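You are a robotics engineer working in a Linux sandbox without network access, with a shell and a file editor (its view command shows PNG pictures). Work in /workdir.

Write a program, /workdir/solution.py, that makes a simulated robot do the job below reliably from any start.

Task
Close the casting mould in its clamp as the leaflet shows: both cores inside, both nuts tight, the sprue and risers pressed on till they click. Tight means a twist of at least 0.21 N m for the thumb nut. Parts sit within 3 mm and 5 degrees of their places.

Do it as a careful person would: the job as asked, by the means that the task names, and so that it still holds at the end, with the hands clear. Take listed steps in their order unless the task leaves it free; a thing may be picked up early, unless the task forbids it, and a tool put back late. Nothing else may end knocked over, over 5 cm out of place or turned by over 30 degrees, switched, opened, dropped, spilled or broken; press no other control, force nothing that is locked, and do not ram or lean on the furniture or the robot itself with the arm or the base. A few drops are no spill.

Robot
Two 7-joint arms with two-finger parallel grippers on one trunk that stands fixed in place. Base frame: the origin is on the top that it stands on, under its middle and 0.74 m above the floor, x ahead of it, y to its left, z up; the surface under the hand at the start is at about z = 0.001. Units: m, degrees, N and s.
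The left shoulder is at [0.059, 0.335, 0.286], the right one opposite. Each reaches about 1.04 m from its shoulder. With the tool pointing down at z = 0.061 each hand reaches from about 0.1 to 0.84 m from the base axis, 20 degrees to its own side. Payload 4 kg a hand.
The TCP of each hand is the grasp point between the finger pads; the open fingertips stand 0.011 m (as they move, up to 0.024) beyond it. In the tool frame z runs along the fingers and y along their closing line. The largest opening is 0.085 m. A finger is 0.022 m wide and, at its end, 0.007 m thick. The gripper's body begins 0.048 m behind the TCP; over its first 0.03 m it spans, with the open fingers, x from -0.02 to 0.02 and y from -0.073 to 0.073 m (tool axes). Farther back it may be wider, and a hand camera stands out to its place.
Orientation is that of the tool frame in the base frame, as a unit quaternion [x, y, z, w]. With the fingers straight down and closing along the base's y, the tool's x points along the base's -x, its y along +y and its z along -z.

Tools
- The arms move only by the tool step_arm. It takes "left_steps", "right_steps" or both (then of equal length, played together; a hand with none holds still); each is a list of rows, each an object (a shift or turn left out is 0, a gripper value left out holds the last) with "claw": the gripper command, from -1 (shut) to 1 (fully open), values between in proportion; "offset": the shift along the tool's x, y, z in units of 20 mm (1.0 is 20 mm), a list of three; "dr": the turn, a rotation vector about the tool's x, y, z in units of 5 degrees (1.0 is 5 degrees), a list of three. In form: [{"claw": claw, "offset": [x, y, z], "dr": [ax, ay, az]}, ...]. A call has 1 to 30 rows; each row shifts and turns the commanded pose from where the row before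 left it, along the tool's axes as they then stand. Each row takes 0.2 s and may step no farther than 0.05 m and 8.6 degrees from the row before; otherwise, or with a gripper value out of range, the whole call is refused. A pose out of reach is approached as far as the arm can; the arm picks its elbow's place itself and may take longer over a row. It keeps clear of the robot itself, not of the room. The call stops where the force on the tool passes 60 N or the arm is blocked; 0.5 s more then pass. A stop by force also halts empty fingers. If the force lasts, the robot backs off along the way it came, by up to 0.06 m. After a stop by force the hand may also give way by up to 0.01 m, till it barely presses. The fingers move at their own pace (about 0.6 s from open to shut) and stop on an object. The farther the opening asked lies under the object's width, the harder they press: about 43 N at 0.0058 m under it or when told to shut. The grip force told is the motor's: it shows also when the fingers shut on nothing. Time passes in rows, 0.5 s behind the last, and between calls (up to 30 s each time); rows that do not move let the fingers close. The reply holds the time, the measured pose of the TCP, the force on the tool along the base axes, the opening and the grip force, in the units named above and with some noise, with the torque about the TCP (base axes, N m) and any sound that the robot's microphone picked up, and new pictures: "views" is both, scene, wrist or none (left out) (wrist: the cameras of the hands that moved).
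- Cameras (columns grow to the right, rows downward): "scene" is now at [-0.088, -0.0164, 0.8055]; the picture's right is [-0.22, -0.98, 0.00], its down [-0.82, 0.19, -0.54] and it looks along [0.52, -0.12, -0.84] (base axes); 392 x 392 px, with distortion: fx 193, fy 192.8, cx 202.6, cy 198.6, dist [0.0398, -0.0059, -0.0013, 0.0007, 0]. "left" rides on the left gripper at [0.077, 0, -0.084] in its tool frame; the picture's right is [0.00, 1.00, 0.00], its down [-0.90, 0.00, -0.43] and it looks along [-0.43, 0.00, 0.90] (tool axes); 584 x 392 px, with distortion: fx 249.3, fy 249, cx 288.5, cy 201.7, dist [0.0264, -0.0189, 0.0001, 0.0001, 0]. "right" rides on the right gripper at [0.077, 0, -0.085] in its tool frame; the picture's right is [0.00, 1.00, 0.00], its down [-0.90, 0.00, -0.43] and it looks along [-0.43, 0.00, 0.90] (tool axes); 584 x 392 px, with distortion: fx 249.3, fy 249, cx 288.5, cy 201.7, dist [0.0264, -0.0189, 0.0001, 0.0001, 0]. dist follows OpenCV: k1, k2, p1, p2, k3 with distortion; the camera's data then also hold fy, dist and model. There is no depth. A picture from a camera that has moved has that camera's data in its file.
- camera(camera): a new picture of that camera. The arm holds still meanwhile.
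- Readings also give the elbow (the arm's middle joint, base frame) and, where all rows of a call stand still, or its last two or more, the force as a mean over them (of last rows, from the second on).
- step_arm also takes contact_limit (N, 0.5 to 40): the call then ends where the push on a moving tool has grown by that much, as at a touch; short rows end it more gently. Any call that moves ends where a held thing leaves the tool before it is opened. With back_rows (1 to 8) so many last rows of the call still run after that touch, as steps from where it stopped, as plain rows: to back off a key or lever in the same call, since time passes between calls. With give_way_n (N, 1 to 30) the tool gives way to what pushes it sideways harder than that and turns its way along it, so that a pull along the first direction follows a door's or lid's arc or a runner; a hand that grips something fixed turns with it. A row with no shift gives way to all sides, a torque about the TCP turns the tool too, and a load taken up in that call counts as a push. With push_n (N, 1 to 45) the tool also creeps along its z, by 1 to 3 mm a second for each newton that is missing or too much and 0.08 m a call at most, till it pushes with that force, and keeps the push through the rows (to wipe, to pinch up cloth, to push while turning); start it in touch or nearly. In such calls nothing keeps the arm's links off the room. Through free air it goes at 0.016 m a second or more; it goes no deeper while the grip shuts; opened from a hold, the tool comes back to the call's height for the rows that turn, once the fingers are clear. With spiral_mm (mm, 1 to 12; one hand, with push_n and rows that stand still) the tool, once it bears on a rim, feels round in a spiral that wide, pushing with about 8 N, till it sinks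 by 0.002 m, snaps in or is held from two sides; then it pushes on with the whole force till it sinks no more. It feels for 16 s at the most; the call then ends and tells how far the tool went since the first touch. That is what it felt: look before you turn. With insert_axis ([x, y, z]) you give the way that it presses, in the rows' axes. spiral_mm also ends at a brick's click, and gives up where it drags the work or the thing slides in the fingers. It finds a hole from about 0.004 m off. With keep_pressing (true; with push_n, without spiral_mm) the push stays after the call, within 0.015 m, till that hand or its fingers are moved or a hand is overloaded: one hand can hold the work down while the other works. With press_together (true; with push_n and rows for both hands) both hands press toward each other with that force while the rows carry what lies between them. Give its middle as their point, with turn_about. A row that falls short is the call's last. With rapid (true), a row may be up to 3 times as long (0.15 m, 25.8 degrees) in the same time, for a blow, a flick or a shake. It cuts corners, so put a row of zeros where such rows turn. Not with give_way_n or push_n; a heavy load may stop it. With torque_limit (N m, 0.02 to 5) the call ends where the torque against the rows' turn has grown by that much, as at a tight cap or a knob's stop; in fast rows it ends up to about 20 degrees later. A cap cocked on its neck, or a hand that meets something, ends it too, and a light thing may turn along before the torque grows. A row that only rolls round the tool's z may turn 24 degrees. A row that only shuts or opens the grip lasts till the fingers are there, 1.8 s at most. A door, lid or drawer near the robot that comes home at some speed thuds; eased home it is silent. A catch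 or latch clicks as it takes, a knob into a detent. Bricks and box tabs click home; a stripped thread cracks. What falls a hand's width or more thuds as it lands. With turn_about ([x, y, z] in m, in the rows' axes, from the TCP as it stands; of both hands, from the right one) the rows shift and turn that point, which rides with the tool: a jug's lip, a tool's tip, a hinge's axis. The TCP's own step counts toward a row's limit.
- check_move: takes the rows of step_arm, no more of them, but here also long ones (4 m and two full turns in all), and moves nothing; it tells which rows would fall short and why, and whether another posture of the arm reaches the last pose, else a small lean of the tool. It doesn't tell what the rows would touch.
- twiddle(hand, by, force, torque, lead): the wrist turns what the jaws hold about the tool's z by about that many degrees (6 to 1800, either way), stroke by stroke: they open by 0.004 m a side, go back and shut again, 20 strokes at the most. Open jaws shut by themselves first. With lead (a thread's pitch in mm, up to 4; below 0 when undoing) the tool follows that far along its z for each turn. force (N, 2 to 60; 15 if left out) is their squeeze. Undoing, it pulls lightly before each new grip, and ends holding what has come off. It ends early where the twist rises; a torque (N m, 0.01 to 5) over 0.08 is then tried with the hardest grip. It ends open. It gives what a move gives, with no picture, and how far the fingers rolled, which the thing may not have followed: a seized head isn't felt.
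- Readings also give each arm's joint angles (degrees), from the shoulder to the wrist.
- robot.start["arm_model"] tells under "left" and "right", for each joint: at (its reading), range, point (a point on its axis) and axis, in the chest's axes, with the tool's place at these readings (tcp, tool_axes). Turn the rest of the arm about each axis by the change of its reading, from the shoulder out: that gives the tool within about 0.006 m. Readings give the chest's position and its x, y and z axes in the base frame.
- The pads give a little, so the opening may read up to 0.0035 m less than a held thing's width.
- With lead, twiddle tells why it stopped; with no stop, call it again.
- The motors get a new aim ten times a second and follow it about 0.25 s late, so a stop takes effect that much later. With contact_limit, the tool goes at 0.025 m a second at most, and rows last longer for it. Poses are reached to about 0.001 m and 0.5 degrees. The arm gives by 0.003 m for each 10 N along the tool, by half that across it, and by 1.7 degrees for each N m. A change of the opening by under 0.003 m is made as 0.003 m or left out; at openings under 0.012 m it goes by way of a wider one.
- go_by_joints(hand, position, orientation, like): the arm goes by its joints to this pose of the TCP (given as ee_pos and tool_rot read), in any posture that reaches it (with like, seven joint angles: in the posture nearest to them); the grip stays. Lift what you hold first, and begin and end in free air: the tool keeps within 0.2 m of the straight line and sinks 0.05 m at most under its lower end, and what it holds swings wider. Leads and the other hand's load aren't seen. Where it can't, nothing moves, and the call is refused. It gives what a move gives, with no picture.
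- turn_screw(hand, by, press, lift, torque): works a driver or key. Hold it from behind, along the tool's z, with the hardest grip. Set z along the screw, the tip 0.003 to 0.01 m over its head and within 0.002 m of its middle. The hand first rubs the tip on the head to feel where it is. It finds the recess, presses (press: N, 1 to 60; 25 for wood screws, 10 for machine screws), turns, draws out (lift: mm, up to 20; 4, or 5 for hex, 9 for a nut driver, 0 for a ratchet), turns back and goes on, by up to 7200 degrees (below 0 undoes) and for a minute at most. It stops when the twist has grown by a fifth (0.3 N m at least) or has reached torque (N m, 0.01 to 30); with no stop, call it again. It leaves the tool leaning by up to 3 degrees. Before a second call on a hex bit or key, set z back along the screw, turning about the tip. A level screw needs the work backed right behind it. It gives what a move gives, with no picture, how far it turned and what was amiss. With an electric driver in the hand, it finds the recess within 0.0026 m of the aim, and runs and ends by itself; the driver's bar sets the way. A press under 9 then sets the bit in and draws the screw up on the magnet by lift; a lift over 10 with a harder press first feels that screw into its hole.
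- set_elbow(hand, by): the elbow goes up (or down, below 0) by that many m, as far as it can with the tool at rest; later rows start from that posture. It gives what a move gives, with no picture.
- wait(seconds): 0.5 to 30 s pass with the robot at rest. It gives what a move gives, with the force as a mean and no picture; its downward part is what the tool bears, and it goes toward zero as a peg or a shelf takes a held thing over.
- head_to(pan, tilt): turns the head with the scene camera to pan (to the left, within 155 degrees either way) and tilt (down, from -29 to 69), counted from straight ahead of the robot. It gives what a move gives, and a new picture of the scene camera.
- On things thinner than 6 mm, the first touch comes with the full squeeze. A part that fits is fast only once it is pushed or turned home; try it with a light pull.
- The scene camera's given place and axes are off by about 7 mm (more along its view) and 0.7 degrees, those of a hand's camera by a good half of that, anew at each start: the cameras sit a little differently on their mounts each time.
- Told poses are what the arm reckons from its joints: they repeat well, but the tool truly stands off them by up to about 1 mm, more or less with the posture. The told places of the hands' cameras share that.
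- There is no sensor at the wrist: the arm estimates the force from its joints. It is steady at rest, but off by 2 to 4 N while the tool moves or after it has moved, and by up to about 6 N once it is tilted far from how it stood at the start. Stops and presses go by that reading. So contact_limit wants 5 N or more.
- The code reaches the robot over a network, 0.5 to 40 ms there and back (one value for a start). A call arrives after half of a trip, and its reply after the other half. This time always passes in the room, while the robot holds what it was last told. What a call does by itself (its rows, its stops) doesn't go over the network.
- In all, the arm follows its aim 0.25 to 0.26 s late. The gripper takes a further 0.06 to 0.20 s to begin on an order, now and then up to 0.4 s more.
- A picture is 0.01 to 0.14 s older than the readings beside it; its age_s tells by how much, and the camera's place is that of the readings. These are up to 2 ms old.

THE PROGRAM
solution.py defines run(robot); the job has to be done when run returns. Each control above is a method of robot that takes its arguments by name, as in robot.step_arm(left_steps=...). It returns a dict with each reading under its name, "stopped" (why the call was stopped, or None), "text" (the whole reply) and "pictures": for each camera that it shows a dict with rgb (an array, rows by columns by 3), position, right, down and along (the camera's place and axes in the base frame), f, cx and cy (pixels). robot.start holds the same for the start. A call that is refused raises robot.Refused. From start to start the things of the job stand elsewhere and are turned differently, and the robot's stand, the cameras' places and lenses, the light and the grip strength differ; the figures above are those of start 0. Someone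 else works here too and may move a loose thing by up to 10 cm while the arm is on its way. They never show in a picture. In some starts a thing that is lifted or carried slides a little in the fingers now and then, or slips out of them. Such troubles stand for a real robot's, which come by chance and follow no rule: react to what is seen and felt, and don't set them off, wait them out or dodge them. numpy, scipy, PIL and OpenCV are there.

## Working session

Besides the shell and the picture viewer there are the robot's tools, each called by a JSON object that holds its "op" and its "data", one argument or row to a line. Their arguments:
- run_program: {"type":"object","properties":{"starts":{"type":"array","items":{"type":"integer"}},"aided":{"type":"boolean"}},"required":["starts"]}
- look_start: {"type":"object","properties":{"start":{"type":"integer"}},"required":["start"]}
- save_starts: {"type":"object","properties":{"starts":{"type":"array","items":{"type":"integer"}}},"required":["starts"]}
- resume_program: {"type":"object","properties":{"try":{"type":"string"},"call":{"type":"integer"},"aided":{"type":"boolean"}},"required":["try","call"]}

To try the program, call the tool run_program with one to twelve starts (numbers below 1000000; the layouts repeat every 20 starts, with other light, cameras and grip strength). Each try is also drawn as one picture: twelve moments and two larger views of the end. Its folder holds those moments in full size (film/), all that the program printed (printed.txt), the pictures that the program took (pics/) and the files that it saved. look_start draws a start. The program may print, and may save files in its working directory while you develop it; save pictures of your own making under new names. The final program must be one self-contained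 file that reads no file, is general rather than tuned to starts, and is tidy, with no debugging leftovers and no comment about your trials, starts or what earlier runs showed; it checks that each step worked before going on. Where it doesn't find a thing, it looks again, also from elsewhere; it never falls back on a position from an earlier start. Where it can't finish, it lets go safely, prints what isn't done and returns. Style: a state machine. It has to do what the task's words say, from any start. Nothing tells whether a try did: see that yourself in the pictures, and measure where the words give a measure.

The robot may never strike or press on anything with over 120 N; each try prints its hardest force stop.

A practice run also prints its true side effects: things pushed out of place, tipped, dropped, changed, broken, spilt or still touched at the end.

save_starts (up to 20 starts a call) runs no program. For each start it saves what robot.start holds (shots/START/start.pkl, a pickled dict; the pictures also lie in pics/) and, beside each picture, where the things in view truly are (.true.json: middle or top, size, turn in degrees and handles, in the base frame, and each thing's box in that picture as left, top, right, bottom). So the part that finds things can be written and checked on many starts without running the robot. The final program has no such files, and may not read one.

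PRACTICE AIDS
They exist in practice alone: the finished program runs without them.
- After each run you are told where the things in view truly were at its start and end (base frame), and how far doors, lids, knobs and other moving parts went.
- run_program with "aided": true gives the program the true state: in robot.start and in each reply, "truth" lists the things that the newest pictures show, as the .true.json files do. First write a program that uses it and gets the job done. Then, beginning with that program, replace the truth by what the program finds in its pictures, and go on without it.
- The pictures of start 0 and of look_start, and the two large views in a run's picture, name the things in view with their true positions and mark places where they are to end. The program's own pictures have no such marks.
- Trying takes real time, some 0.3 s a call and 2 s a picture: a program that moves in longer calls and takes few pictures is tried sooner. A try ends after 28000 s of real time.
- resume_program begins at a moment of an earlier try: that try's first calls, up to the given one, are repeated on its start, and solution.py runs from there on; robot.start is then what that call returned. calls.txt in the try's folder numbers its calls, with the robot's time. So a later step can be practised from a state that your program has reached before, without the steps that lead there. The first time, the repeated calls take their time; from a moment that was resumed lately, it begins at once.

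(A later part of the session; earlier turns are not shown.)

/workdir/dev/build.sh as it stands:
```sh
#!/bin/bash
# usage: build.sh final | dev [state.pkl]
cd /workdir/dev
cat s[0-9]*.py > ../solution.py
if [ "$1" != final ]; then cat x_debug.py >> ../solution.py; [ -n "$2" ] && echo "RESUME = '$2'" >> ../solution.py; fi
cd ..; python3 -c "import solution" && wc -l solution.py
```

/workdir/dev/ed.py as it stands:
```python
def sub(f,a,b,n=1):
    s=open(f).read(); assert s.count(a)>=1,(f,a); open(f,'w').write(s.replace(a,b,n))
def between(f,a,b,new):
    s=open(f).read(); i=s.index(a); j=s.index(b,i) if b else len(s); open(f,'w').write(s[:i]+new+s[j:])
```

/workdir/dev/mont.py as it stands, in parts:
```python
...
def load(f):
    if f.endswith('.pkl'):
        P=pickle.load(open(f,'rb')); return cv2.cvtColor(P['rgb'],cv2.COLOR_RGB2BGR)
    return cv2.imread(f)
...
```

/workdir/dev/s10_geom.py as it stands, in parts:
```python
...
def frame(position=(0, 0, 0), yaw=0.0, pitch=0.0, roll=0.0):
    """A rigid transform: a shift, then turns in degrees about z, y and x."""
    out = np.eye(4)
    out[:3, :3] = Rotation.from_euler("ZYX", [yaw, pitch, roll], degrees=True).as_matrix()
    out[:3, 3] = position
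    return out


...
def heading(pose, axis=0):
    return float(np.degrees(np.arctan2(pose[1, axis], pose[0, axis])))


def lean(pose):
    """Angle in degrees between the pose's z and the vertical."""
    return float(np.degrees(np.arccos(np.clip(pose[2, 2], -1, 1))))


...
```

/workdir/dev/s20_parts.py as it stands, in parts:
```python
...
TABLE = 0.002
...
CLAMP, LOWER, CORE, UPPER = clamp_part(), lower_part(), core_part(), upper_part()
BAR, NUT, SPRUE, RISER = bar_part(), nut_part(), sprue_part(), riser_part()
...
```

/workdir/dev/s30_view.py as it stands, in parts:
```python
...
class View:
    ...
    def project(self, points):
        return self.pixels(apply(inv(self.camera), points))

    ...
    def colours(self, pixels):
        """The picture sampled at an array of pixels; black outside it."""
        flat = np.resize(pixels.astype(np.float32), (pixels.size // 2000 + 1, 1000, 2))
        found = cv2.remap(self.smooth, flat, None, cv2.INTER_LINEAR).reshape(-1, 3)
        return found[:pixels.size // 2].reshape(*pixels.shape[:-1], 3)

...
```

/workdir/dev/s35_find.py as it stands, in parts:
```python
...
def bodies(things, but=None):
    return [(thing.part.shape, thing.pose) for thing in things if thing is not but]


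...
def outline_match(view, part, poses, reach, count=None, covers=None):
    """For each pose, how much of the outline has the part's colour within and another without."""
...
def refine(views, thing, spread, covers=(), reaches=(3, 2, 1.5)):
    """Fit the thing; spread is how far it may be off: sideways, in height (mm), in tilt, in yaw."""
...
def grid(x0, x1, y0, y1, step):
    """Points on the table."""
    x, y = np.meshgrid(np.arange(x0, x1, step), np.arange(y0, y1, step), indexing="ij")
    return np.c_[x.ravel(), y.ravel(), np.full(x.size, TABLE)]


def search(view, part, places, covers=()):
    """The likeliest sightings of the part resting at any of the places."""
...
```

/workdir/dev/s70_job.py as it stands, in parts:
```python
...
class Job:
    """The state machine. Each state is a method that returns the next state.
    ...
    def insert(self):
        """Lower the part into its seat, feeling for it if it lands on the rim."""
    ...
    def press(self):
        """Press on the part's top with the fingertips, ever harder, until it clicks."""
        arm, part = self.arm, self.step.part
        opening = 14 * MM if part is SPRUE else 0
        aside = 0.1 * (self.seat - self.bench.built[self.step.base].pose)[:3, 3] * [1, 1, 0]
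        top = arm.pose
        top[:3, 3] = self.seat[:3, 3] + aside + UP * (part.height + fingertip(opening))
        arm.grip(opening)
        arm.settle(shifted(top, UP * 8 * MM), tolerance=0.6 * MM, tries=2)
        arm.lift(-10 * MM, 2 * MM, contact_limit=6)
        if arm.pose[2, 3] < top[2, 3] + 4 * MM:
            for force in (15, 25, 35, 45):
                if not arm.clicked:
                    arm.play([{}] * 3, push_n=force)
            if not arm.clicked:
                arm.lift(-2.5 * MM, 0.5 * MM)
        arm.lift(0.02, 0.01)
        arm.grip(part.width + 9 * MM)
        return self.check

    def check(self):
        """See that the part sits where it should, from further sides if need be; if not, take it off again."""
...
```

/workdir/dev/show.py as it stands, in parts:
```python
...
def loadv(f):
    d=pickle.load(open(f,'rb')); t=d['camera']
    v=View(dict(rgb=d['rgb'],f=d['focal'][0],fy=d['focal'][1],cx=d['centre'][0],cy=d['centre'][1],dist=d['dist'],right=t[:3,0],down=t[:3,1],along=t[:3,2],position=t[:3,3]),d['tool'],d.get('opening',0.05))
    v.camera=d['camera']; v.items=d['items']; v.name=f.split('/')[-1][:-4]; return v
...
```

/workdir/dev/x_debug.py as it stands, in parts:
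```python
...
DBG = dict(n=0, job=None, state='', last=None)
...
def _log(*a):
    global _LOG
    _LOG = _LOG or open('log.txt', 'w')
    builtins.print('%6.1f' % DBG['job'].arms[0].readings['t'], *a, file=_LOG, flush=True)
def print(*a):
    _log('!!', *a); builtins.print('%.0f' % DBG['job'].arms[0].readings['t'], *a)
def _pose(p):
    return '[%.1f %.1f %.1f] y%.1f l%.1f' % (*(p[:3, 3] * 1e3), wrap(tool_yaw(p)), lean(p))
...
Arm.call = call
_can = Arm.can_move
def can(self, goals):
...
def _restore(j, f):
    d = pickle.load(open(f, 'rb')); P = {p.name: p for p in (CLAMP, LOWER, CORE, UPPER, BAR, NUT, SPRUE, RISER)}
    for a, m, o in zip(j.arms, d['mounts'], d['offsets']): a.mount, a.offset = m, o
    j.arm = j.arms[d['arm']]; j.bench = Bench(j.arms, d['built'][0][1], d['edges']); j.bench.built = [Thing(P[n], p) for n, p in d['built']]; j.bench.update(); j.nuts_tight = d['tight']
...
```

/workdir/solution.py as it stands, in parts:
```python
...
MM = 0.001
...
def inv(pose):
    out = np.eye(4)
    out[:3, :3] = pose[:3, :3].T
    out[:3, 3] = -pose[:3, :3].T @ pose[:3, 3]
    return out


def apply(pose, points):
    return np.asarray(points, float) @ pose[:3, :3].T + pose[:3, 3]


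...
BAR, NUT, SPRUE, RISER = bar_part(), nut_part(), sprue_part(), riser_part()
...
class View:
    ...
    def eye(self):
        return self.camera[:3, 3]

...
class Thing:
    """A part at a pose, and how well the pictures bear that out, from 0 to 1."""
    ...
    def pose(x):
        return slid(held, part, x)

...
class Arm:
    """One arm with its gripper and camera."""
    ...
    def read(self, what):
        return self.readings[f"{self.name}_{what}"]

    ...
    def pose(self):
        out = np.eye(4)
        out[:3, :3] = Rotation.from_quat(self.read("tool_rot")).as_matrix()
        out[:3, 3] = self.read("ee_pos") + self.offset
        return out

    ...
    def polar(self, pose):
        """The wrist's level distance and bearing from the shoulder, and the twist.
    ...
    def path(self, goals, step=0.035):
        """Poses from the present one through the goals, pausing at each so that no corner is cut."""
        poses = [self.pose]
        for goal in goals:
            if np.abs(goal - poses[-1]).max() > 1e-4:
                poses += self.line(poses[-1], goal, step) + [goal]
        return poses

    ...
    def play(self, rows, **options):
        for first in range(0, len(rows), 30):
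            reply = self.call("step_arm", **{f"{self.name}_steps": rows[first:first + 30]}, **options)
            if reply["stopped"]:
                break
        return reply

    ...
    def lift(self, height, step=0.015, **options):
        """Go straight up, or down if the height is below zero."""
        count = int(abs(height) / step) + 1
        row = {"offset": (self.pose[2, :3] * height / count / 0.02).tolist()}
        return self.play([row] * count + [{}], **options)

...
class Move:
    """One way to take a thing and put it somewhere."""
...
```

View /workdir/a.png

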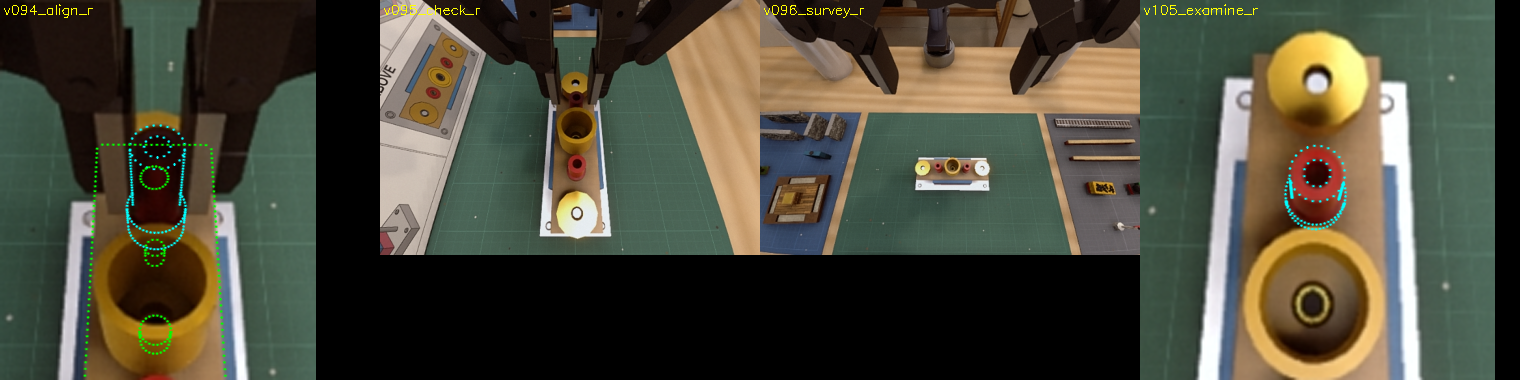

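```bash
cd /workdir; awk '$1>1110' runs/017_start18/log.txt | grep -E "push_n|!!|over seat|cannot|heard|\{\}|check|fit3|fit2 riser.*7[0-9]\.[0-9]\]" | sed -E 's/ T \[[^]]*\]//; s/ +/ /g' | cut -c1-200 | head -70
```

```text
1114.9 fit2 riser 0.42/0.69 [390.1 19.0 75.9] y0.6 l0.1 moved [ 0.27 0.34 -0.64] v129 TRUE-est [-1.09 -0.06 -4.91] tilt 0
1114.9 fit2 riser 0.48/0.74 [390.0 18.4 74.5] y0.5 l0.9 moved [ 0.15 -0.05 -2.07] v129 TRUE-est [-0.97 0.34 -3.48] tilt 0
1122.4 !! slide riser [ 0.1 -0. 5.4] v131
1150.8 over seat 0.84
1158.3 {'push_n': 15} [389.5 15.4 127.8] y-89.8 l179.6 F [-1.4, -1.6, 14.2] op 0.0 36.6 
1159.5 {'push_n': 25} [390.5 16.6 126.8] y-89.8 l179.4 F [-2.1, -3.4, 23.3] op 0.0 36.5 
1160.6 {'push_n': 35} [391.1 16.5 126.2] y-89.8 l179.4 F [-4.6, -6.2, 34.8] op 0.0 37.1 
1161.7 {'push_n': 45} [391.3 16.5 125.9] y-89.8 l179.2 F [-6.8, -8.5, 44.5] op 0.0 37.1 
1166.8 check r riser
1170.5 !! check: the right arm fell short of its goal (None)
1197.5 fit2 riser 0.50/0.70 [390.1 19.6 75.8] y0.5 l0.0 moved [ 0.31 0.69 -0.82] v140 TRUE-est [-1.1 -0.58 -4.78] tilt 0
1197.5 fit2 riser 0.60/0.89 [389.8 19.0 71.6] y0.4 l0.2 moved [-0. 0.09 -4.96] v140 TRUE-est [-0.79 0.02 -0.63] tilt 0
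1200.9 fit3 riser 0.54/0.87 [389.7 18.9 71.2] y0.6 l0.2 moved [ 0.14 -0.24 -0.45] v141 TRUE-est [-0.75 0.17 -0.16] tilt 0
1200.9 fit3 riser 0.53/0.87 [389.9 19.1 71.1] y0.6 l0.7 moved [ 0.2 -0.16 -0.54] v141 TRUE-est [-0.81 0.09 -0.06] tilt 0
1236.7 over seat 0.57
1244.4 {'push_n': 15} [390.2 16.0 127.8] y-89.8 l179.8 F [-2.1, -2.0, 12.9] op 0.0 36.4 
1245.5 {'push_n': 25} [391.8 17.1 126.6] y-89.8 l179.5 F [-1.7, -3.9, 23.7] op 0.0 36.7 
1246.7 {'push_n': 35} [392.0 17.2 126.1] y-89.8 l179.5 F [-4.6, -7.1, 35.3] op 0.0 36.7 
1247.8 {'push_n': 45} [392.2 17.3 125.7] y-89.8 l179.4 F [-6.8, -9.6, 44.9] op 0.0 36.9 
1253.0 check r riser
1256.7 !! check: the right arm fell short of its goal (None)
1274.8 fit2 riser 0.49/0.70 [390.2 19.2 76.0] y-0.3 l0.0 moved [ 0.41 0.31 -0.48] v152 TRUE-est [-1.2 -0.18 -4.99] tilt 0
1274.8 fit2 riser 0.55/0.75 [390.0 18.4 73.1] y-0.3 l0.5 moved [ 0.17 -0.28 -3.4 ] v152 TRUE-est [-0.96 0.42 -2.07] tilt 0
1285.0 !! slide riser [-0. -0. 3.9] v154
1308.6 over seat 1.17
1317.6 {'push_n': 15} [391.0 16.7 127.8] y-90.0 l179.6 F [-1.5, -0.8, 15.2] op 0.0 36.3 
1318.8 {'push_n': 25} [391.9 17.5 126.4] y-90.2 l179.4 F [-2.9, -2.8, 24.4] op 0.0 37.0 
1319.9 {'push_n': 35} [392.1 17.5 125.9] y-90.2 l179.4 F [-5.5, -5.8, 35.9] op 0.0 37.2 
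1321.0 {'push_n': 45} [392.1 17.5 125.9] y-90.0 l179.2 F [-7.7, -8.3, 45.3] op 0.0 37.1 
1326.1 check r riser
1329.8 !! check: the right arm fell short of its goal (None)
1344.2 fit2 riser 0.53/0.76 [390.3 19.4 75.7] y0.6 l0.1 moved [ 0.18 0.58 -0.72] v162 TRUE-est [-1.29 -0.38 -4.74] tilt 0
1344.2 fit2 riser 0.60/0.90 [390.0 18.5 71.5] y0.9 l0.5 moved [-0.13 -0.11 -4.97] v162 TRUE-est [-0.98 0.32 -0.49] tilt 0
1347.6 fit3 riser 0.57/0.90 [390.0 18.4 71.0] y1.2 l0.5 moved [-0.1 -0.27 -0.43] v163 TRUE-est [-0.95 0.41 -0.02] tilt 0
1347.6 fit3 riser 0.56/0.91 [390.0 18.5 70.9] y1.2 l0.3 moved [-0.11 -0.28 -0.59] v163 TRUE-est [-0.94 0.42 0.14] tilt 0
1378.5 over seat 0.73
1386.1 {'push_n': 15} [390.0 16.5 127.6] y-90.2 l179.5 F [-2.7, -2.1, 14.5] op 0.0 36.9 
1387.2 {'push_n': 25} [391.3 17.7 126.7] y-90.2 l179.3 F [-3.1, -2.4, 23.1] op 0.0 36.8 
1388.3 {'push_n': 35} [391.3 17.4 126.0] y-90.2 l179.2 F [-4.3, -5.6, 34.1] op 0.0 37.0 
1389.5 {'push_n': 45} [391.4 17.4 125.7] y-90.2 l179.1 F [-6.6, -8.4, 45.5] op 0.0 36.8 
1392.7 {} [390.1 16.7 127.9] y-90.2 l179.5 F [-2.6, -1.5, 16.7] op 0.0 37.1 snap heard: snap
1394.1 check r riser
1397.8 !! check: the right arm fell short of its goal (None)
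1429.5 fit2 riser 0.55/0.81 [390.2 19.5 76.0] y-0.7 l0.1 moved [ 0.47 0.3 -0.52] v175 TRUE-est [-1.15 -0.56 -5.99] tilt 0
1429.5 fit2 riser 0.59/0.83 [390.2 18.9 73.7] y-0.5 l0.8 moved [ 0.41 -0.11 -2.85] v175 TRUE-est [-1.1 -0.15 -3.66] tilt 0
1435.0 {} [390.9 16.8 130.2] y-90.6 l179.9 F [-0.4, 0.1, -0.8] op 0.0116 47.2 pop heard: pop
1435.0 !! heard pop carry
1437.9 !! slide riser [ 0.1 -0. 5.6] v177
1463.6 over seat 1.15
1471.4 {'push_n': 15} [390.5 15.7 127.7] y-90.2 l179.4 F [-1.6, -1.2, 14.1] op 0.0 37.2 
1472.5 {'push_n': 25} [391.7 17.3 126.6] y-90.2 l179.1 F [-2.4, -2.2, 24.3] op 0.0 36.7 
1473.7 {'push_n': 35} [391.7 17.3 126.1] y-90.3 l179.2 F [-3.8, -5.2, 35.7] op 0.0 36.5 
1474.8 {'push_n': 45} [391.8 17.4 125.8] y-90.3 l179.1 F [-5.9, -7.5, 45.2] op 0.0 36.9 
1480.0 check r riser
1483.7 !! check: the right arm fell short of its goal (None)
1497.2 !! choose: no way to take the riser
1518.5 !! choose: no way to take the riser
1529.8 !! Not done: riser not fitted
```

```bash
cd /workdir; cat > /tmp/e4.py <<'EOF'
import sys; sys.path.insert(0,'/workdir/dev')
from ed import *
f='/workdir/dev/x_debug.py'
sub(f,"_can = Arm.can_move","""_move = Arm.move
def move(self, goals, *a):
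    start = self.pose
    try: _move(self, goals, *a)
    except Trouble:
        _log('    SHORT', _pose(start), self.polar(start), '->', [_pose(g) for g in goals], self.polar(goals[-1]), 'at', _pose(self.pose), self.read('joint angles'), self.read('elbow'), [l for l in self.readings['text'].split('\\n') if not l.startswith(('left_', 'right_', 'chest', 'head', 't:', 'truth'))]); raise
Arm.move = move
_can = Arm.can_move""")
f='/workdir/dev/s70_job.py'
between(f,"        if arm.pose[2, 3] < top[2, 3] + 4 * MM:","        arm.lift(0.02, 0.01)",'''        touch = arm.pose
        for force in (10, 15, 20, 25, 30, 35, 40, 45, 45, 45) if touch[2, 3] < top[2, 3] + 4 * MM else ():
            drift = apply(inv(touch), arm.pose[:3, 3]) * [1, 1, 0]
            arm.play([{"offset": (-drift / 0.02).tolist()}, {}, {}], push_n=force)
            if arm.clicked:
                break
''')
EOF
python3 /tmp/e4.py; dev/build.sh dev; sed -n 558,566p runs/017_start18/calls.txt; ls runs/017_start18/state* | tail -12 | head -4
cat >> solution.py <<'EOF'
def run(robot):
    j = DBG['job'] = Job(robot)
    _restore(j, '/workdir/runs/017_start18/state_00799.9.pkl' if 0 else sorted(f for f in __import__('glob').glob('/workdir/runs/017_start18/state_*') if float(f[-11:-4]) < 880)[-1])
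    j.arm = j.arms[1]; j.move = Move(np.eye(4), 0.0125, goal=j.seat, into_seat=True); j.target = Thing(RISER, j.seat)
    j.press()
    j.arm.clicked = False
    try: j.check()
    except Trouble as e: print(e)
    builtins.print(open('log.txt').read())
EOF
```

```text
1723 solution.py
558 881.3 s step_arm
559 882.6 s step_arm
560 884.0 s step_arm
561 886.2 s step_arm
562 887.2 s step_arm
563 888.5 s step_arm
564 889.6 s step_arm
565 891.0 s step_arm
566 893.4 s step_arm
runs/017_start18/state_00804.5.pkl
runs/017_start18/state_00908.6.pkl
runs/017_start18/state_00922.4.pkl
runs/017_start18/state_00944.4.pkl
```

{"op": "resume_program", "data": {
  "try": "017_start18",
  "call": 563,
  "aided": true
}}

```text
start 18: the program ran to its end; ended at 909 s after 18 calls; force stops 0; side effects: none; picture: runs/018_start18/film.png
truly, at the start (base frame, m): lower mould half middle [0.417, 0.163, 0.014], turned 180.0 degrees; window core middle [0.51, 0.029, 0.014], turned -63.0 degrees; window core middle [0.51, -0.086, 0.014], turned 132.0 degrees; upper mould half middle [0.479, 0.251, 0.016], turned 157.0 degrees; clamp bar middle [0.217, -0.079, 0.011], turned -23.0 degrees; thumb nut middle [0.234, 0.15, 0.01], turned -121.0 degrees; vent riser middle [0.278, 0.081, 0.009], turned -13.0 degrees; thumb nut middle [0.462, 0.026, 0.01], turned 42.0 degrees; vent riser middle [0.516, 0.172, 0.009], turned -125.0 degrees; pouring sprue middle [0.354, -0.157, 0.017], turned 60.0 degrees; model coal wagon middle [0.418, 0.375, 0.016], turned -94.0 degrees; mould leaflet middle [0.642, 0.045, 0.133], turned -90.0 degrees; model railway signal middle [0.493, 0.399, 0.028], turned -90.0 degrees; sluice gate middle [0.348, -0.276, 0.022], turned -94.0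 degrees; loft floor middle [0.443, -0.296, 0.019], turned -87.0 degrees; short stone wall middle [0.278, -0.251, 0.026], turned 0.0 degrees
truly, at the end (base frame, m): lower mould half middle [0.388, 0.045, 0.024], turned -90.0 degrees; window core middle [0.388, 0.032, 0.035], turned 0.0 degrees; window core middle [0.388, 0.056, 0.035], turned 180.0 degrees; upper mould half middle [0.388, 0.045, 0.046], turned 90.0 degrees; clamp bar middle [0.388, 0.045, 0.069], turned -90.0 degrees; thumb nut middle [0.388, -0.013, 0.078], turned 115.0 degrees; vent riser middle [0.388, 0.018, 0.087], turned 23.0 degrees; thumb nut middle [0.388, 0.103, 0.078], turned -29.0 degrees; vent riser middle [0.388, 0.072, 0.087], turned 64.0 degrees; pouring sprue middle [0.388, 0.045, 0.09], turned -9.0 degrees; mould leaflet middle [0.642, 0.045, 0.133], turned -90.0 degrees; sluice gate middle [0.348, -0.276, 0.022], turned -94.0 degrees; short stone wall middle [0.278, -0.251, 0.026], turned 0.0 degrees; loft floor middle [0.443, -0.296, 0.019], turned -87.0 degrees; short stone wall middle [0.278, -0.301, 0.026], turned 0.0 degrees; model steam engine middle [0.418, 0.475, 0.022], turned -85.0 degrees
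909 check: the riser is not home
 888.5 press r riser
 893.0       {'contact_limit': 6} [389.6 15.8 128.8] y-90.2 l179.9 F [-1.3, 1.1, 3.7] T [-0.11, -0.26, 0.22] op 0.0 37.1  
 894.1       {'push_n': 10} [389.9 16.0 128.0] y-90.2 l179.9 F [-0.5, 0.5, 9.7] T [-0.04, -0.04, 0.34] op 0.0 36.8  
 895.2       {'push_n': 15} [389.9 16.3 127.6] y-90.2 l179.9 F [-1.0, -0.5, 14.6] T [-0.05, -0.03, 0.32] op 0.0 37.3  
 896.4       {'push_n': 20} [389.9 16.1 127.0] y-90.2 l179.6 F [-0.5, -0.2, 19.7] T [-0.07, 0.04, 0.33] op 0.0 36.8  
 897.5       {'push_n': 25} [389.8 15.8 127.0] y-90.2 l179.6 F [-2.2, -2.9, 27.0] T [-0.18, 0.14, 0.22] op 0.0 37.0 snap heard: snap
 899.7 check r riser
 909.4     fit3 riser 0.48/0.78 [389.1 17.7 70.1] y90.5 l0.3 moved [-0.06 -0.07  0.14] v002 TRUE-est [-1.09  0.19 -0.14] tilt 0
 909.4 !! check: the riser is not home
```

```bash
cd /workdir; grep -c spiral runs/017_start*/log.txt; grep -h "over seat" runs/017_start*/log.txt | awk '{printf "%s ",$4}'; echo; for s in 8 16 18; do grep -E "loose|!!" runs/017_start$s/log.txt | head -6 | cut -c1-420; echo; done;  grep -E "loose|!!|target core|cannot" runs/017_start1/log.txt | head -32 | sed -E 's/(thumb|riser|sprue|upper|clamp) [0-9.]+ \([-0-9 ]+\) l[0-9]+,? ?//g' | cut -c1-220
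```

```text
runs/017_start0/log.txt:0
runs/017_start1/log.txt:1
runs/017_start16/log.txt:1
runs/017_start18/log.txt:0
runs/017_start3/log.txt:1
runs/017_start8/log.txt:0
0.64 -0.18 0.14 0.33 -0.55 7.69 7.83 0.53 -0.10 -0.02 0.51 -0.35 -0.86 -0.83 -0.15 7.31 7.69 1.38 0.61 0.79 0.23 -0.34 0.01 -0.34 -1.02 7.70 7.01 0.02 0.76 -0.01 0.01 -1.39 -0.85 0.21 -1.28 7.16 7.01 1.41 1.00 0.83 0.70 1.14 0.84 0.57 1.17 0.73 1.15 -0.11 -1.45 0.40 0.27 -0.24 8.08 6.79 0.34 -0.36 0.69 0.29 -0.39 -0.46 0.17 -0.55 8.33 7.62 0.88 0.74 
  65.2     loose core 1.00 (491 -112) l0, upper 0.97 (445 114) l0, thumb 0.93 (281 -85) l0, core 0.93 (403 -242) l0, sprue 0.91 (440 -180) l90, thumb 0.87 (464 46) l0, lower 0.85 (290 128) l0, riser 0.82 (439 -76) l94, riser 0.71 (490 -39) l94, core 0.58 (252 236) l90, clamp 0.56 (228 -167) l0, core 0.28 (530 190) l90 cpu 9.7 v010
 106.2     loose core 0.98 (490 -112) l0, core 0.97 (402 -241) l0, upper 0.96 (444 115) l0, thumb 0.94 (280 -85) l0, sprue 0.91 (440 -180) l90, thumb 0.85 (463 46) l0, riser 0.79 (439 -76) l94, riser 0.73 (489 -39) l94, clamp 0.55 (227 -167) l0, core 0.38 (248 233) l90, core 0.28 (263 232) l90 cpu 8.7 v016
 146.4     loose upper 0.97 (444 115) l0, thumb 0.93 (280 -85) l0, core 0.92 (403 -241) l0, sprue 0.92 (440 -180) l90, thumb 0.90 (464 46) l0, riser 0.79 (439 -76) l94, riser 0.74 (489 -39) l94, clamp 0.56 (227 -167) l0, core 0.39 (252 237) l90, core 0.36 (418 -82) l90, core 0.25 (392 -44) l0 cpu 9.4 v022
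 159.5 !! examine: no core where one was expected
 165.0     loose upper 0.97 (444 115) l0, thumb 0.93 (280 -85) l0, sprue 0.92 (440 -180) l90, thumb 0.87 (463 46) l0, riser 0.77 (438 -75) l94, core 0.74 (402 -241) l0, riser 0.71 (489 -39) l94, clamp 0.56 (227 -167) l0, core 0.43 (251 230) l90, core 0.30 (418 -81) l90, core 0.29 (419 -54) l90 cpu 8.5 v024
 199.8     loose upper 0.96 (444 115) l0, sprue 0.93 (440 -180) l90, thumb 0.92 (280 -84) l0, thumb 0.87 (463 46) l0, riser 0.76 (439 -75) l94, riser 0.74 (489 -39) l94, clamp 0.57 (227 -167) l0 cpu 6.8 v030

  67.1     loose core 1.00 (315 -99) l0, lower 0.92 (391 119) l0, thumb 0.88 (400 -31) l0, riser 0.85 (163 31) l94, thumb 0.84 (298 187) l0, riser 0.79 (355 26) l94, core 0.76 (350 238) l0, sprue 0.72 (229 -9) l90, upper 0.68 (193 189) l0, clamp 0.56 (121 -123) l0, core 0.31 (319 -27) l0 cpu 9.2 v010
 101.8     loose core 1.00 (315 -98) l0, riser 0.94 (376 -160) l94, lower 0.92 (391 119) l0, thumb 0.87 (400 -30) l0, riser 0.86 (164 31) l94, thumb 0.83 (298 188) l0, core 0.74 (350 239) l0, upper 0.74 (193 190) l0, sprue 0.72 (229 -9) l90, clamp 0.57 (122 -122) l0, core 0.28 (160 330) l0 cpu 7.8 v015
 136.0     loose core 1.00 (314 -98) l0, riser 0.94 (375 -160) l94, thumb 0.87 (399 -30) l0, riser 0.87 (163 32) l94, thumb 0.81 (297 188) l0, upper 0.77 (192 191) l0, sprue 0.73 (228 -9) l90, core 0.72 (349 239) l90, clamp 0.56 (121 -122) l0, core 0.27 (258 -28) l0 cpu 7.4 v021
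 147.0 !! examine: no core where one was expected
 152.5     loose riser 0.92 (376 -160) l94, thumb 0.91 (400 -31) l0, thumb 0.85 (298 187) l0, riser 0.84 (163 31) l94, core 0.80 (314 -99) l0, core 0.78 (350 238) l0, sprue 0.75 (229 -9) l90, upper 0.70 (193 190) l0, clamp 0.56 (121 -123) l0, core 0.32 (319 70) l90 cpu 7.2 v023
 193.7     loose riser 0.91 (376 -159) l94, thumb 0.90 (400 -30) l0, riser 0.84 (163 32) l94, sprue 0.74 (229 -8) l90, upper 0.73 (192 190) l0, core 0.72 (349 239) l90, thumb 0.69 (297 188) l0, clamp 0.60 (121 -122) l0, core 0.32 (319 66) l90, core 0.28 (433 -200) l90, core 0.28 (153 328) l0, core 0.27 (292 56) l0 cpu 7.5 v029

  67.7     loose thumb 1.00 (464 25) l0, upper 0.98 (481 250) l0, core 0.97 (511 -87) l0, lower 0.94 (419 163) l0, sprue 0.89 (355 -156) l90, riser 0.89 (518 171) l94, thumb 0.85 (236 151) l0, core 0.67 (512 28) l0, riser 0.66 (279 81) l94, clamp 0.55 (218 -78) l0, core 0.31 (536 -201) l90 cpu 7.3 v010
 106.9     loose thumb 1.00 (463 25) l0, upper 0.97 (482 250) l0, core 0.95 (511 -87) l0, sprue 0.87 (354 -156) l90, riser 0.84 (518 171) l94, thumb 0.81 (237 151) l0, riser 0.70 (279 82) l94, core 0.68 (512 28) l0, clamp 0.57 (218 -78) l0, core 0.39 (420 17) l90, core 0.29 (255 328) l0, core 0.29 (420 47) l90 cpu 6.7 v016
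 117.4 !! examine: no core where one was expected
 123.2     loose thumb 0.99 (463 25) l0, upper 0.97 (481 250) l0, sprue 0.89 (355 -156) l90, riser 0.88 (518 171) l94, thumb 0.87 (236 151) l0, core 0.76 (511 -87) l0, riser 0.75 (279 81) l94, core 0.68 (511 29) l0, clamp 0.56 (218 -78) l0, core 0.37 (420 74) l90, core 0.34 (255 328) l0 cpu 6.3 v018
 171.3     loose upper 0.96 (480 252) l0, thumb 0.91 (463 27) l0, riser 0.86 (517 173) l94, sprue 0.83 (355 -155) l90, thumb 0.80 (235 152) l0, riser 0.73 (278 82) l94, core 0.62 (511 31) l0, clamp 0.56 (217 -78) l0, core 0.34 (419 18) l90, core 0.33 (419 74) l90, core 0.31 (253 328) l0, core 0.28 (420 38) l90 cpu 6.7 v024
 209.6     loose upper 0.99 (480 251) l0, thumb 0.93 (462 27) l0, riser 0.86 (517 173) l94, sprue 0.86 (354 -155) l90, thumb 0.80 (235 152) l0, riser 0.74 (278 82) l94, clamp 0.56 (217 -78) l0 cpu 4.8 v030

  65.7     loose core 0.79 (211 -88) l0, lower 0.79 (183 305) l0, core 0.49 (110 51) l0, core 0.33 (156 382) l90, core 0.29 (265 169) l90, core 0.26 (318 24) l0, core 0.26 (261 26) l90 cpu 7.7 v010
 110.6     loose core 0.80 (211 -88) l0, core 0.55 (108 51) l90, core 0.42 (151 382) l90, core 0.32 (318 24) l0, core 0.29 (318 68) l90 cpu 6.9 v016
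 123.3     target core 0.99 [211.1 -89.0 2.0] y-7.3 l0.1 cpu 0.3 v017 TRUE-est [-0.11  0.03  0.48] tilt 0
 137.4 !! slide core [-0.  0.  2.] v020
 158.1     loose core 0.52 (110 51) l0, core 0.48 (153 381) l0, core 0.36 (319 65) l90, core 0.27 (319 93) l90, core 0.26 (152 440) l90 cpu 16.1 v023
 172.1 !! examine: no core where one was expected
 201.5     loose core 0.38 (156 382) l90, core 0.33 (318 68) l90, core 0.32 (154 404) l0, core 0.30 (304 -235) l90, core 0.29 (110 51) l0, core 0.27 (318 122) l90, cpu 24.9 v027
 201.5 !! examine: no core where one was expected
 236.3     loose core 0.38 (318 125) l90, core 0.35 (108 51) l90, core 0.32 (318 72) l90, core 0.30 (154 405) l0, core 0.29 (304 -235) l90, core 0.28 (261 27) l90, core 0.25 (291 107) l0 cpu 21.7 v030
 256.1 !! examine: no core where one was expected
 300.5     loose core 0.37 (318 65) l90, core 0.32 (110 51) l0, core 0.30 (319 91) l90, core 0.27 (304 -235) l90, cpu 21.8 v034
 321.2 !! examine: no core where one was expected
 357.7     loose core 0.40 (265 21) l90, core 0.36 (291 106) l0, core 0.33 (154 404) l0, core 0.28 (304 -238) l90, core 0.26 (110 52) l0 cpu 22.1 v038
 371.3 !! examine: no core where one was expected
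 417.3     loose core 0.47 (318 171) l0, core 0.32 (304 -238) l90, core 0.30 (110 50) l0, core 0.29 (154 404) l0, core 0.27 (154 387) l0 cpu 25.8 v043
 427.0 !! examine: no core where one was expected
 488.0     loose core 0.31 (110 51) l0, core 0.30 (381 -234) l90, core 0.27 (319 93) l90, core 0.26 (304 -235) l90, core 0.26 (152 381) l90, core 0.26 (152 433) l90, cpu 25.3 v048
 498.5     target core 0.41 [111.2 50.5 2.0] y62.9 l0.0 cpu 0.7 v049 TRUE-est [-1.23  0.45 -1.5 ] tilt 13
 523.7 !! slide core [ 1.6  0.  -0.9] v053
 534.3 !! examine: no core where one was expected
 541.4     loose core 0.60 (202 83) l0, core 0.30 (291 106) l0, core 0.26 (319 92) l90, core 0.26 (157 381) l90 cpu 4.4 v055
 549.2     target core 0.98 [201.6 82.5 1.7] y58.2 l0.1 cpu 0.2 v056 TRUE-est [0.4  0.44 0.75] tilt 0
 576.9     loose cpu 3.6 v061
 651.4     loose cpu 14.4 v070
 695.7     loose cpu 1.7 v076
 726.8     loose cpu 1.9 v082
1072.8     loose cpu 1.7 v092
1176.4     loose cpu 0.5 v106
1271.1     loose cpu 0.5 v121
1361.9 !! The mould is closed.
```

```bash
cd /workdir; python3 dev/show.py runs/017_start8/v023* runs/017_start16/v022* runs/017_start18/v017* runs/017_start1/v024* runs/017_start1/v049* runs/017_start1/v054* -c 3 -s 520 -F -n
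```

```text
(no output)
```

View /workdir/a.png

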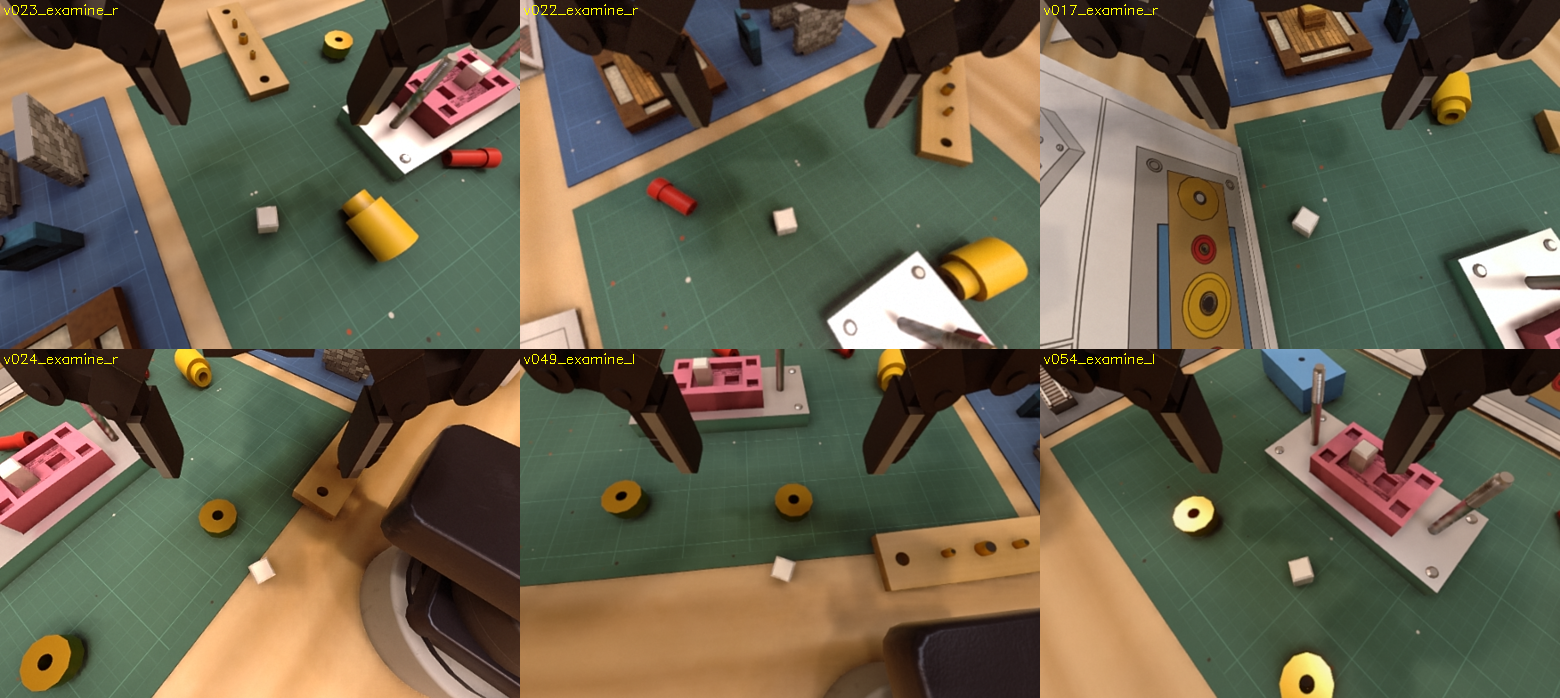

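```bash
cd /workdir; cat > dev/lib.py <<'EOF'
import sys,glob,time,pickle
sys.path.insert(0,'/workdir/dev')
exec(''.join(open(f).read() for f in sorted(glob.glob('/workdir/dev/s[0-9]*.py'))))
import show
show.View=View
from mont import mont
np.set_printoptions(precision=2,suppress=True,linewidth=200)
P={p.name:p for p in (CLAMP,LOWER,CORE,UPPER,BAR,NUT,SPRUE,RISER)}
TN={'lower mould half':LOWER,'window core':CORE,'upper mould half':UPPER,'clamp bar':BAR,'thumb nut':NUT,'vent riser':RISER,'pouring sprue':SPRUE}
def lv(pat):
    f=glob.glob('/workdir/runs/'+pat+'*')[0]; v=show.loadv(f); d=pickle.load(open(f,'rb'))
    v.built=[Thing(P[n],p) for n,p in d['built']]; v.truth=d['truth']; v.opening=d['opening']; return v
def ps(t): return '%s %.2f/%.2f %s y%.0f l%.1f'%(t.part.name[:5],t.score,t.support,t.middle*1e3,heading(t.pose),lean(t.pose))
EOF
cat > /tmp/t1.py <<'EOF'
exec(open('/workdir/dev/lib.py').read())
for pat,c in (('017_start8/v023',(403,-241)),('017_start16/v022',(314,-98)),('017_start18/v017',(511,-87)),('017_start1/v024',(110,51)),('017_start1/v054',(202,83))):
    v=lv(pat); pl=grid(-0.03,0.03,-0.03,0.03,2*MM)+[c[0]*MM,c[1]*MM,0]
    print(pat,[ps(t) for t in search(v,CORE,pl,bodies(v.built))], v.eye*1e3)
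    t=[t for t in v.truth if t['name']=='window core']; t=min(t,key=lambda t:abs(t['centre'][0]-c[0]*MM)+abs(t['centre'][1]-c[1]*MM))
    th=Thing(CORE,frame([*t['centre'][:2],TABLE],t['yaw'])); r=refine([v],th,(2,0.7,0.3,5),(),(4,2,1.5)); print('  true',ps(r),outline_match(v,CORE,r.pose[None],2*MM), v.colours(v.project(apply(r.pose,[[0,0,0.023]]))))
EOF
python3 /tmp/t1.py
```

```text
017_start8/v023 ['core 1.00/1.00 [ 402.47 -241.36   13.6 ] y65 l0.1', 'core 0.33/0.48 [ 400.48 -240.61    8.53] y-100 l90.0'] [ 430.87 -260.95  166.29]
  true core 1.00/1.00 [ 402.48 -241.4    13.66] y65 l0.1 [1.] [[204.67 181.53 168.53]]
017_start16/v022 ['core 1.00/1.00 [314.56 -98.2   13.53] y-17 l0.1', 'core 0.38/0.53 [ 313.88 -100.5     8.51] y161 l90.0'] [333.68 -70.5  171.09]
  true core 1.00/1.00 [314.67 -98.18  13.67] y161 l0.1 [1.] [[252.7  221.68 199.03]]
017_start18/v017 ['core 0.87/0.87 [511.39 -87.07  13.2 ] y40 l0.1', 'core 0.04/0.25 [506.49 -80.05  13.52] y30 l0.0', 'core 0.19/0.33 [509.76 -89.01   8.49] y129 l90.0'] [522.61 -54.69 169.83]
  true core 0.92/0.92 [511.18 -86.54  13.52] y136 l0.1 [1.] [[223.85 209.16 195.93]]
017_start1/v024 ['core 0.48/0.68 [108.32  52.21  13.47] y66 l0.0', 'core 0.11/0.27 [114.72  47.07   8.5 ] y177 l90.0', 'core 0.09/0.34 [109.17  56.47   8.46] y6 l90.0', 'core 0.04/0.27 [100.74  48.59   8.49] y-158 l90.0'] [ 87.96  78.   168.65]
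  true core 0.43/0.67 [108.34  52.19  13.47] y-24 l0.0 [0.72] [[254.89 232.76 201.78]]
017_start1/v054 ['core 0.64/0.65 [202.56  82.01  13.49] y45 l0.0', 'core 0.24/0.46 [201.14  82.1    8.48] y-22 l90.0', 'core 0.07/0.29 [207.16  92.26   8.51] y-31 l90.0'] [179.42  59.9  163.66]
  true core 0.97/0.97 [201.29  82.41  13.65] y-31 l0.1 [1.] [[230.28 201.75 176.12]]
```

```bash
cd /workdir; grep -E "target riser|plan|cannot|fit. riser" runs/017_start8/log.txt | awk '$1>700' | cut -c1-190 | head -40; python3 dev/show.py runs/017_start8/v0{84,85,86}* runs/017_start8/*approach*l.pkl -c 4 -s 380 -p 70 2>/dev/null; ls runs/017_start8 | grep -E "v1[0-9]*_(approach|examine)" | tr '\n' ' '
```

```text
 700.5     plan l cost 3 op 43 tw 190>185 tilt 0 seat cpu 0.5
 747.3     target riser 0.80 [447.8 -61.1 10.4] y-122.4 l93.8 cpu 0.9 v073 TRUE-est [ 0.28  0.4  -0.28] tilt 94
 757.6     target riser 0.94 [475.8 -50.1 10.9] y40.1 l93.8 cpu 1.1 v075 TRUE-est [ 0.24  0.21 -0.81] tilt 94
 757.6     plan r cost 208 op 49 tw 96>274 tilt 0 [382.4 151.2 10.5] y-120.0 l93.8 cpu 0.8
 761.9     fit1 riser 0.93/0.98 [475.8 -50.3 11.0] y39.9 l93.8 moved [ 0.03 -0.2   0.09] v076 TRUE-est [ 0.2   0.41 -0.9 ] tilt 94
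 761.9     fit2 riser 0.91/0.96 [475.7 -50.1 10.8] y39.9 l93.8 moved [-0.07  0.15 -0.17] v076 TRUE-est [ 0.28  0.26 -0.72] tilt 94
 761.9     fit2 riser 0.92/0.97 [475.7 -50.1 10.8] y40.1 l93.8 moved [-0.11  0.17 -0.22] v076 TRUE-est [ 0.31  0.24 -0.68] tilt 94
 785.2     target riser 0.82 [379.9 152.8 10.5] y-118.6 l93.8 cpu 0.5 v079 TRUE-est [ 0.22  0.14 -0.39] tilt 94
 785.2     plan r cost 33 op 27 tw 189>184 tilt 45 [247.7 -87.8 2.0] y-120.0 l0.0 cpu 0.2
 789.5     fit1 riser 0.92/0.92 [379.7 152.6 10.6] y-118.6 l93.8 moved [-0.24 -0.2   0.04] v080 TRUE-est [ 0.46  0.34 -0.44] tilt 94
 789.5     fit2 riser 0.84/0.91 [379.8 152.7 10.1] y-118.6 l93.8 moved [ 0.12  0.12 -0.49] v080 TRUE-est [0.34 0.22 0.06] tilt 94
 789.5     fit2 riser 0.84/0.90 [379.8 152.7 9.9] y-118.5 l93.4 moved [ 0.11  0.11 -0.57] v080 TRUE-est [0.34 0.23 0.13] tilt 94
 808.3     target riser 0.83 [246.8 -88.3 2.2] y0.4 l0.1 cpu 1.1 v083 TRUE-est [ 0.18  0.28 -0.2 ] tilt 0
 808.3     plan r cost 26 op 27 tw 203>227 tilt 0 seat cpu 0.8
 812.4     fit1 riser 0.93/0.93 [246.9 -88.1 2.2] y0.0 l0.1 moved [ 0.07  0.14 -0.01] v084 TRUE-est [ 0.11  0.14 -0.19] tilt 0
 812.4     fit2 riser 0.88/0.88 [246.8 -88.2 2.1] y-0.1 l0.1 moved [-0.05 -0.14 -0.11] v084 TRUE-est [ 0.16  0.28 -0.08] tilt 0
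 812.4     fit2 riser 0.88/0.88 [246.8 -88.2 1.9] y-0.1 l0.3 moved [-0.06 -0.18 -0.24] v084 TRUE-est [0.17 0.32 0.05] tilt 0
 836.7     fit1 riser 0.82/0.87 [386.7 -29.3 70.5] y14.6 l0.2 moved [-1.24 -0.76  0.5 ] v087 TRUE-est [ 0.22  0.34 -0.5 ] tilt 0
 845.6     target riser 0.82 [448.0 -61.4 10.4] y-122.7 l93.8 cpu 1.0 v089 TRUE-est [ 0.21  0.68 -0.27] tilt 94
 857.5     target riser 0.91 [448.3 -61.3 10.5] y-122.4 l93.8 cpu 0.9 v091 TRUE-est [-0.17  0.67 -0.39] tilt 94
 879.5     target riser 0.93 [448.1 -61.3 10.5] y-122.5 l93.8 cpu 0.9 v095 TRUE-est [-0.02  0.57 -0.37] tilt 94
 957.8     target riser 0.93 [447.7 -61.0 10.6] y-122.1 l93.8 cpu 0.9 v110 TRUE-est [ 0.36  0.39 -0.44] tilt 94
 995.6     target riser 0.92 [448.2 -61.1 10.5] y-122.4 l93.8 cpu 1.5 v116 TRUE-est [-0.09  0.44 -0.34] tilt 94
1027.3     target riser 0.85 [447.7 -61.5 10.4] y-122.6 l93.7 cpu 1.3 v122 TRUE-est [ 0.44  0.77 -0.27] tilt 94
1061.7     target riser 0.48 [386.8 -26.2 104.0] y-0.0 l0.0 cpu 1.0 v129 TRUE-est [  0.17  -2.79 -33.99] tilt 0
1061.7     plan r cost 121 op 27 tw 197>202 tilt 0 [473.1 -14.0 2.0] y0.0 l0.0 cpu 0.7
1066.5     fit1 riser 0.05/0.32 [386.9 -25.5 104.0] y-0.0 l0.0 moved [ 0.08  0.68 -0.03] v130 TRUE-est [  0.09  -3.47 -33.96] tilt 0
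1066.5     fit2 riser 0.06/0.42 [386.9 -26.0 103.4] y-0.0 l0.0 moved [-0.03 -0.44 -0.51] v130 TRUE-est [  0.12  -3.03 -33.45] tilt 0
1066.5     fit2 riser 0.06/0.44 [386.8 -26.2 103.3] y-0.1 l0.7 moved [-0.09 -0.5  -0.67] v130 TRUE-est [  0.17  -2.96 -33.3 ] tilt 0
1103.2     target riser 0.54 [383.8 -28.0 103.9] y-1.2 l0.0 cpu 0.9 v136 TRUE-est [  3.19  -0.98 -33.88] tilt 0
1103.2     plan r cost 124 op 27 tw 196>187 tilt 0 [298.1 -13.1 2.0] y0.0 l0.0 cpu 0.6
1109.0     fit1 riser 0.02/0.30 [384.7 -28.3 103.9] y-1.3 l0.0 moved [ 0.87 -0.28 -0.  ] v137 TRUE-est [  2.32  -0.7  -33.87] tilt 0
1109.0     fit2 riser 0.02/0.38 [384.5 -28.5 103.5] y-1.3 l0.0 moved [-0.16 -0.19 -0.4 ] v137 TRUE-est [  2.49  -0.51 -33.48] tilt 0
1109.0     fit2 riser 0.03/0.43 [384.8 -28.7 103.0] y-1.3 l1.6 moved [-0.26 -0.15 -0.92] v137 TRUE-est [  2.58  -0.56 -32.95] tilt 0
1137.4     target riser 0.53 [383.6 -27.9 103.9] y-0.7 l0.0 cpu 1.0 v143 TRUE-est [  3.4  -1.1 -33.9] tilt 0
1137.4     plan r cost 124 op 27 tw 196>187 tilt 0 [298.1 -13.1 2.0] y0.0 l0.0 cpu 0.8
1143.4     fit1 riser 0.02/0.29 [384.6 -28.0 103.9] y-0.6 l0.0 moved [ 1.05 -0.14 -0.01] v144 TRUE-est [  2.35  -0.96 -33.89] tilt 0
1143.4     fit2 riser 0.02/0.41 [384.3 -28.3 103.4] y-0.4 l0.0 moved [-0.4  -0.26 -0.51] v144 TRUE-est [  2.75  -0.7  -33.38] tilt 0
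1143.4     fit2 riser 0.02/0.44 [384.3 -28.1 103.0] y-0.7 l0.9 moved [-0.57 -0.14 -0.9 ] v144 TRUE-est [  2.92  -0.83 -33.  ] tilt 0
1181.0     target riser 0.90 [448.4 -61.3 10.5] y-122.3 l93.8 cpu 1.7 v151 TRUE-est [-0.33  0.68 -0.4 ] tilt 94
v100_examine_r.pkl v105_examine_r.pkl v110_examine_r.pkl v116_examine_r.pkl v122_examine_r.pkl v129_examine_r.pkl v130_approach_r.pkl v136_examine_r.pkl v137_approach_r.pkl v143_examine_r.pkl v144_approach_r.pkl v151_examine_r.pkl 
```

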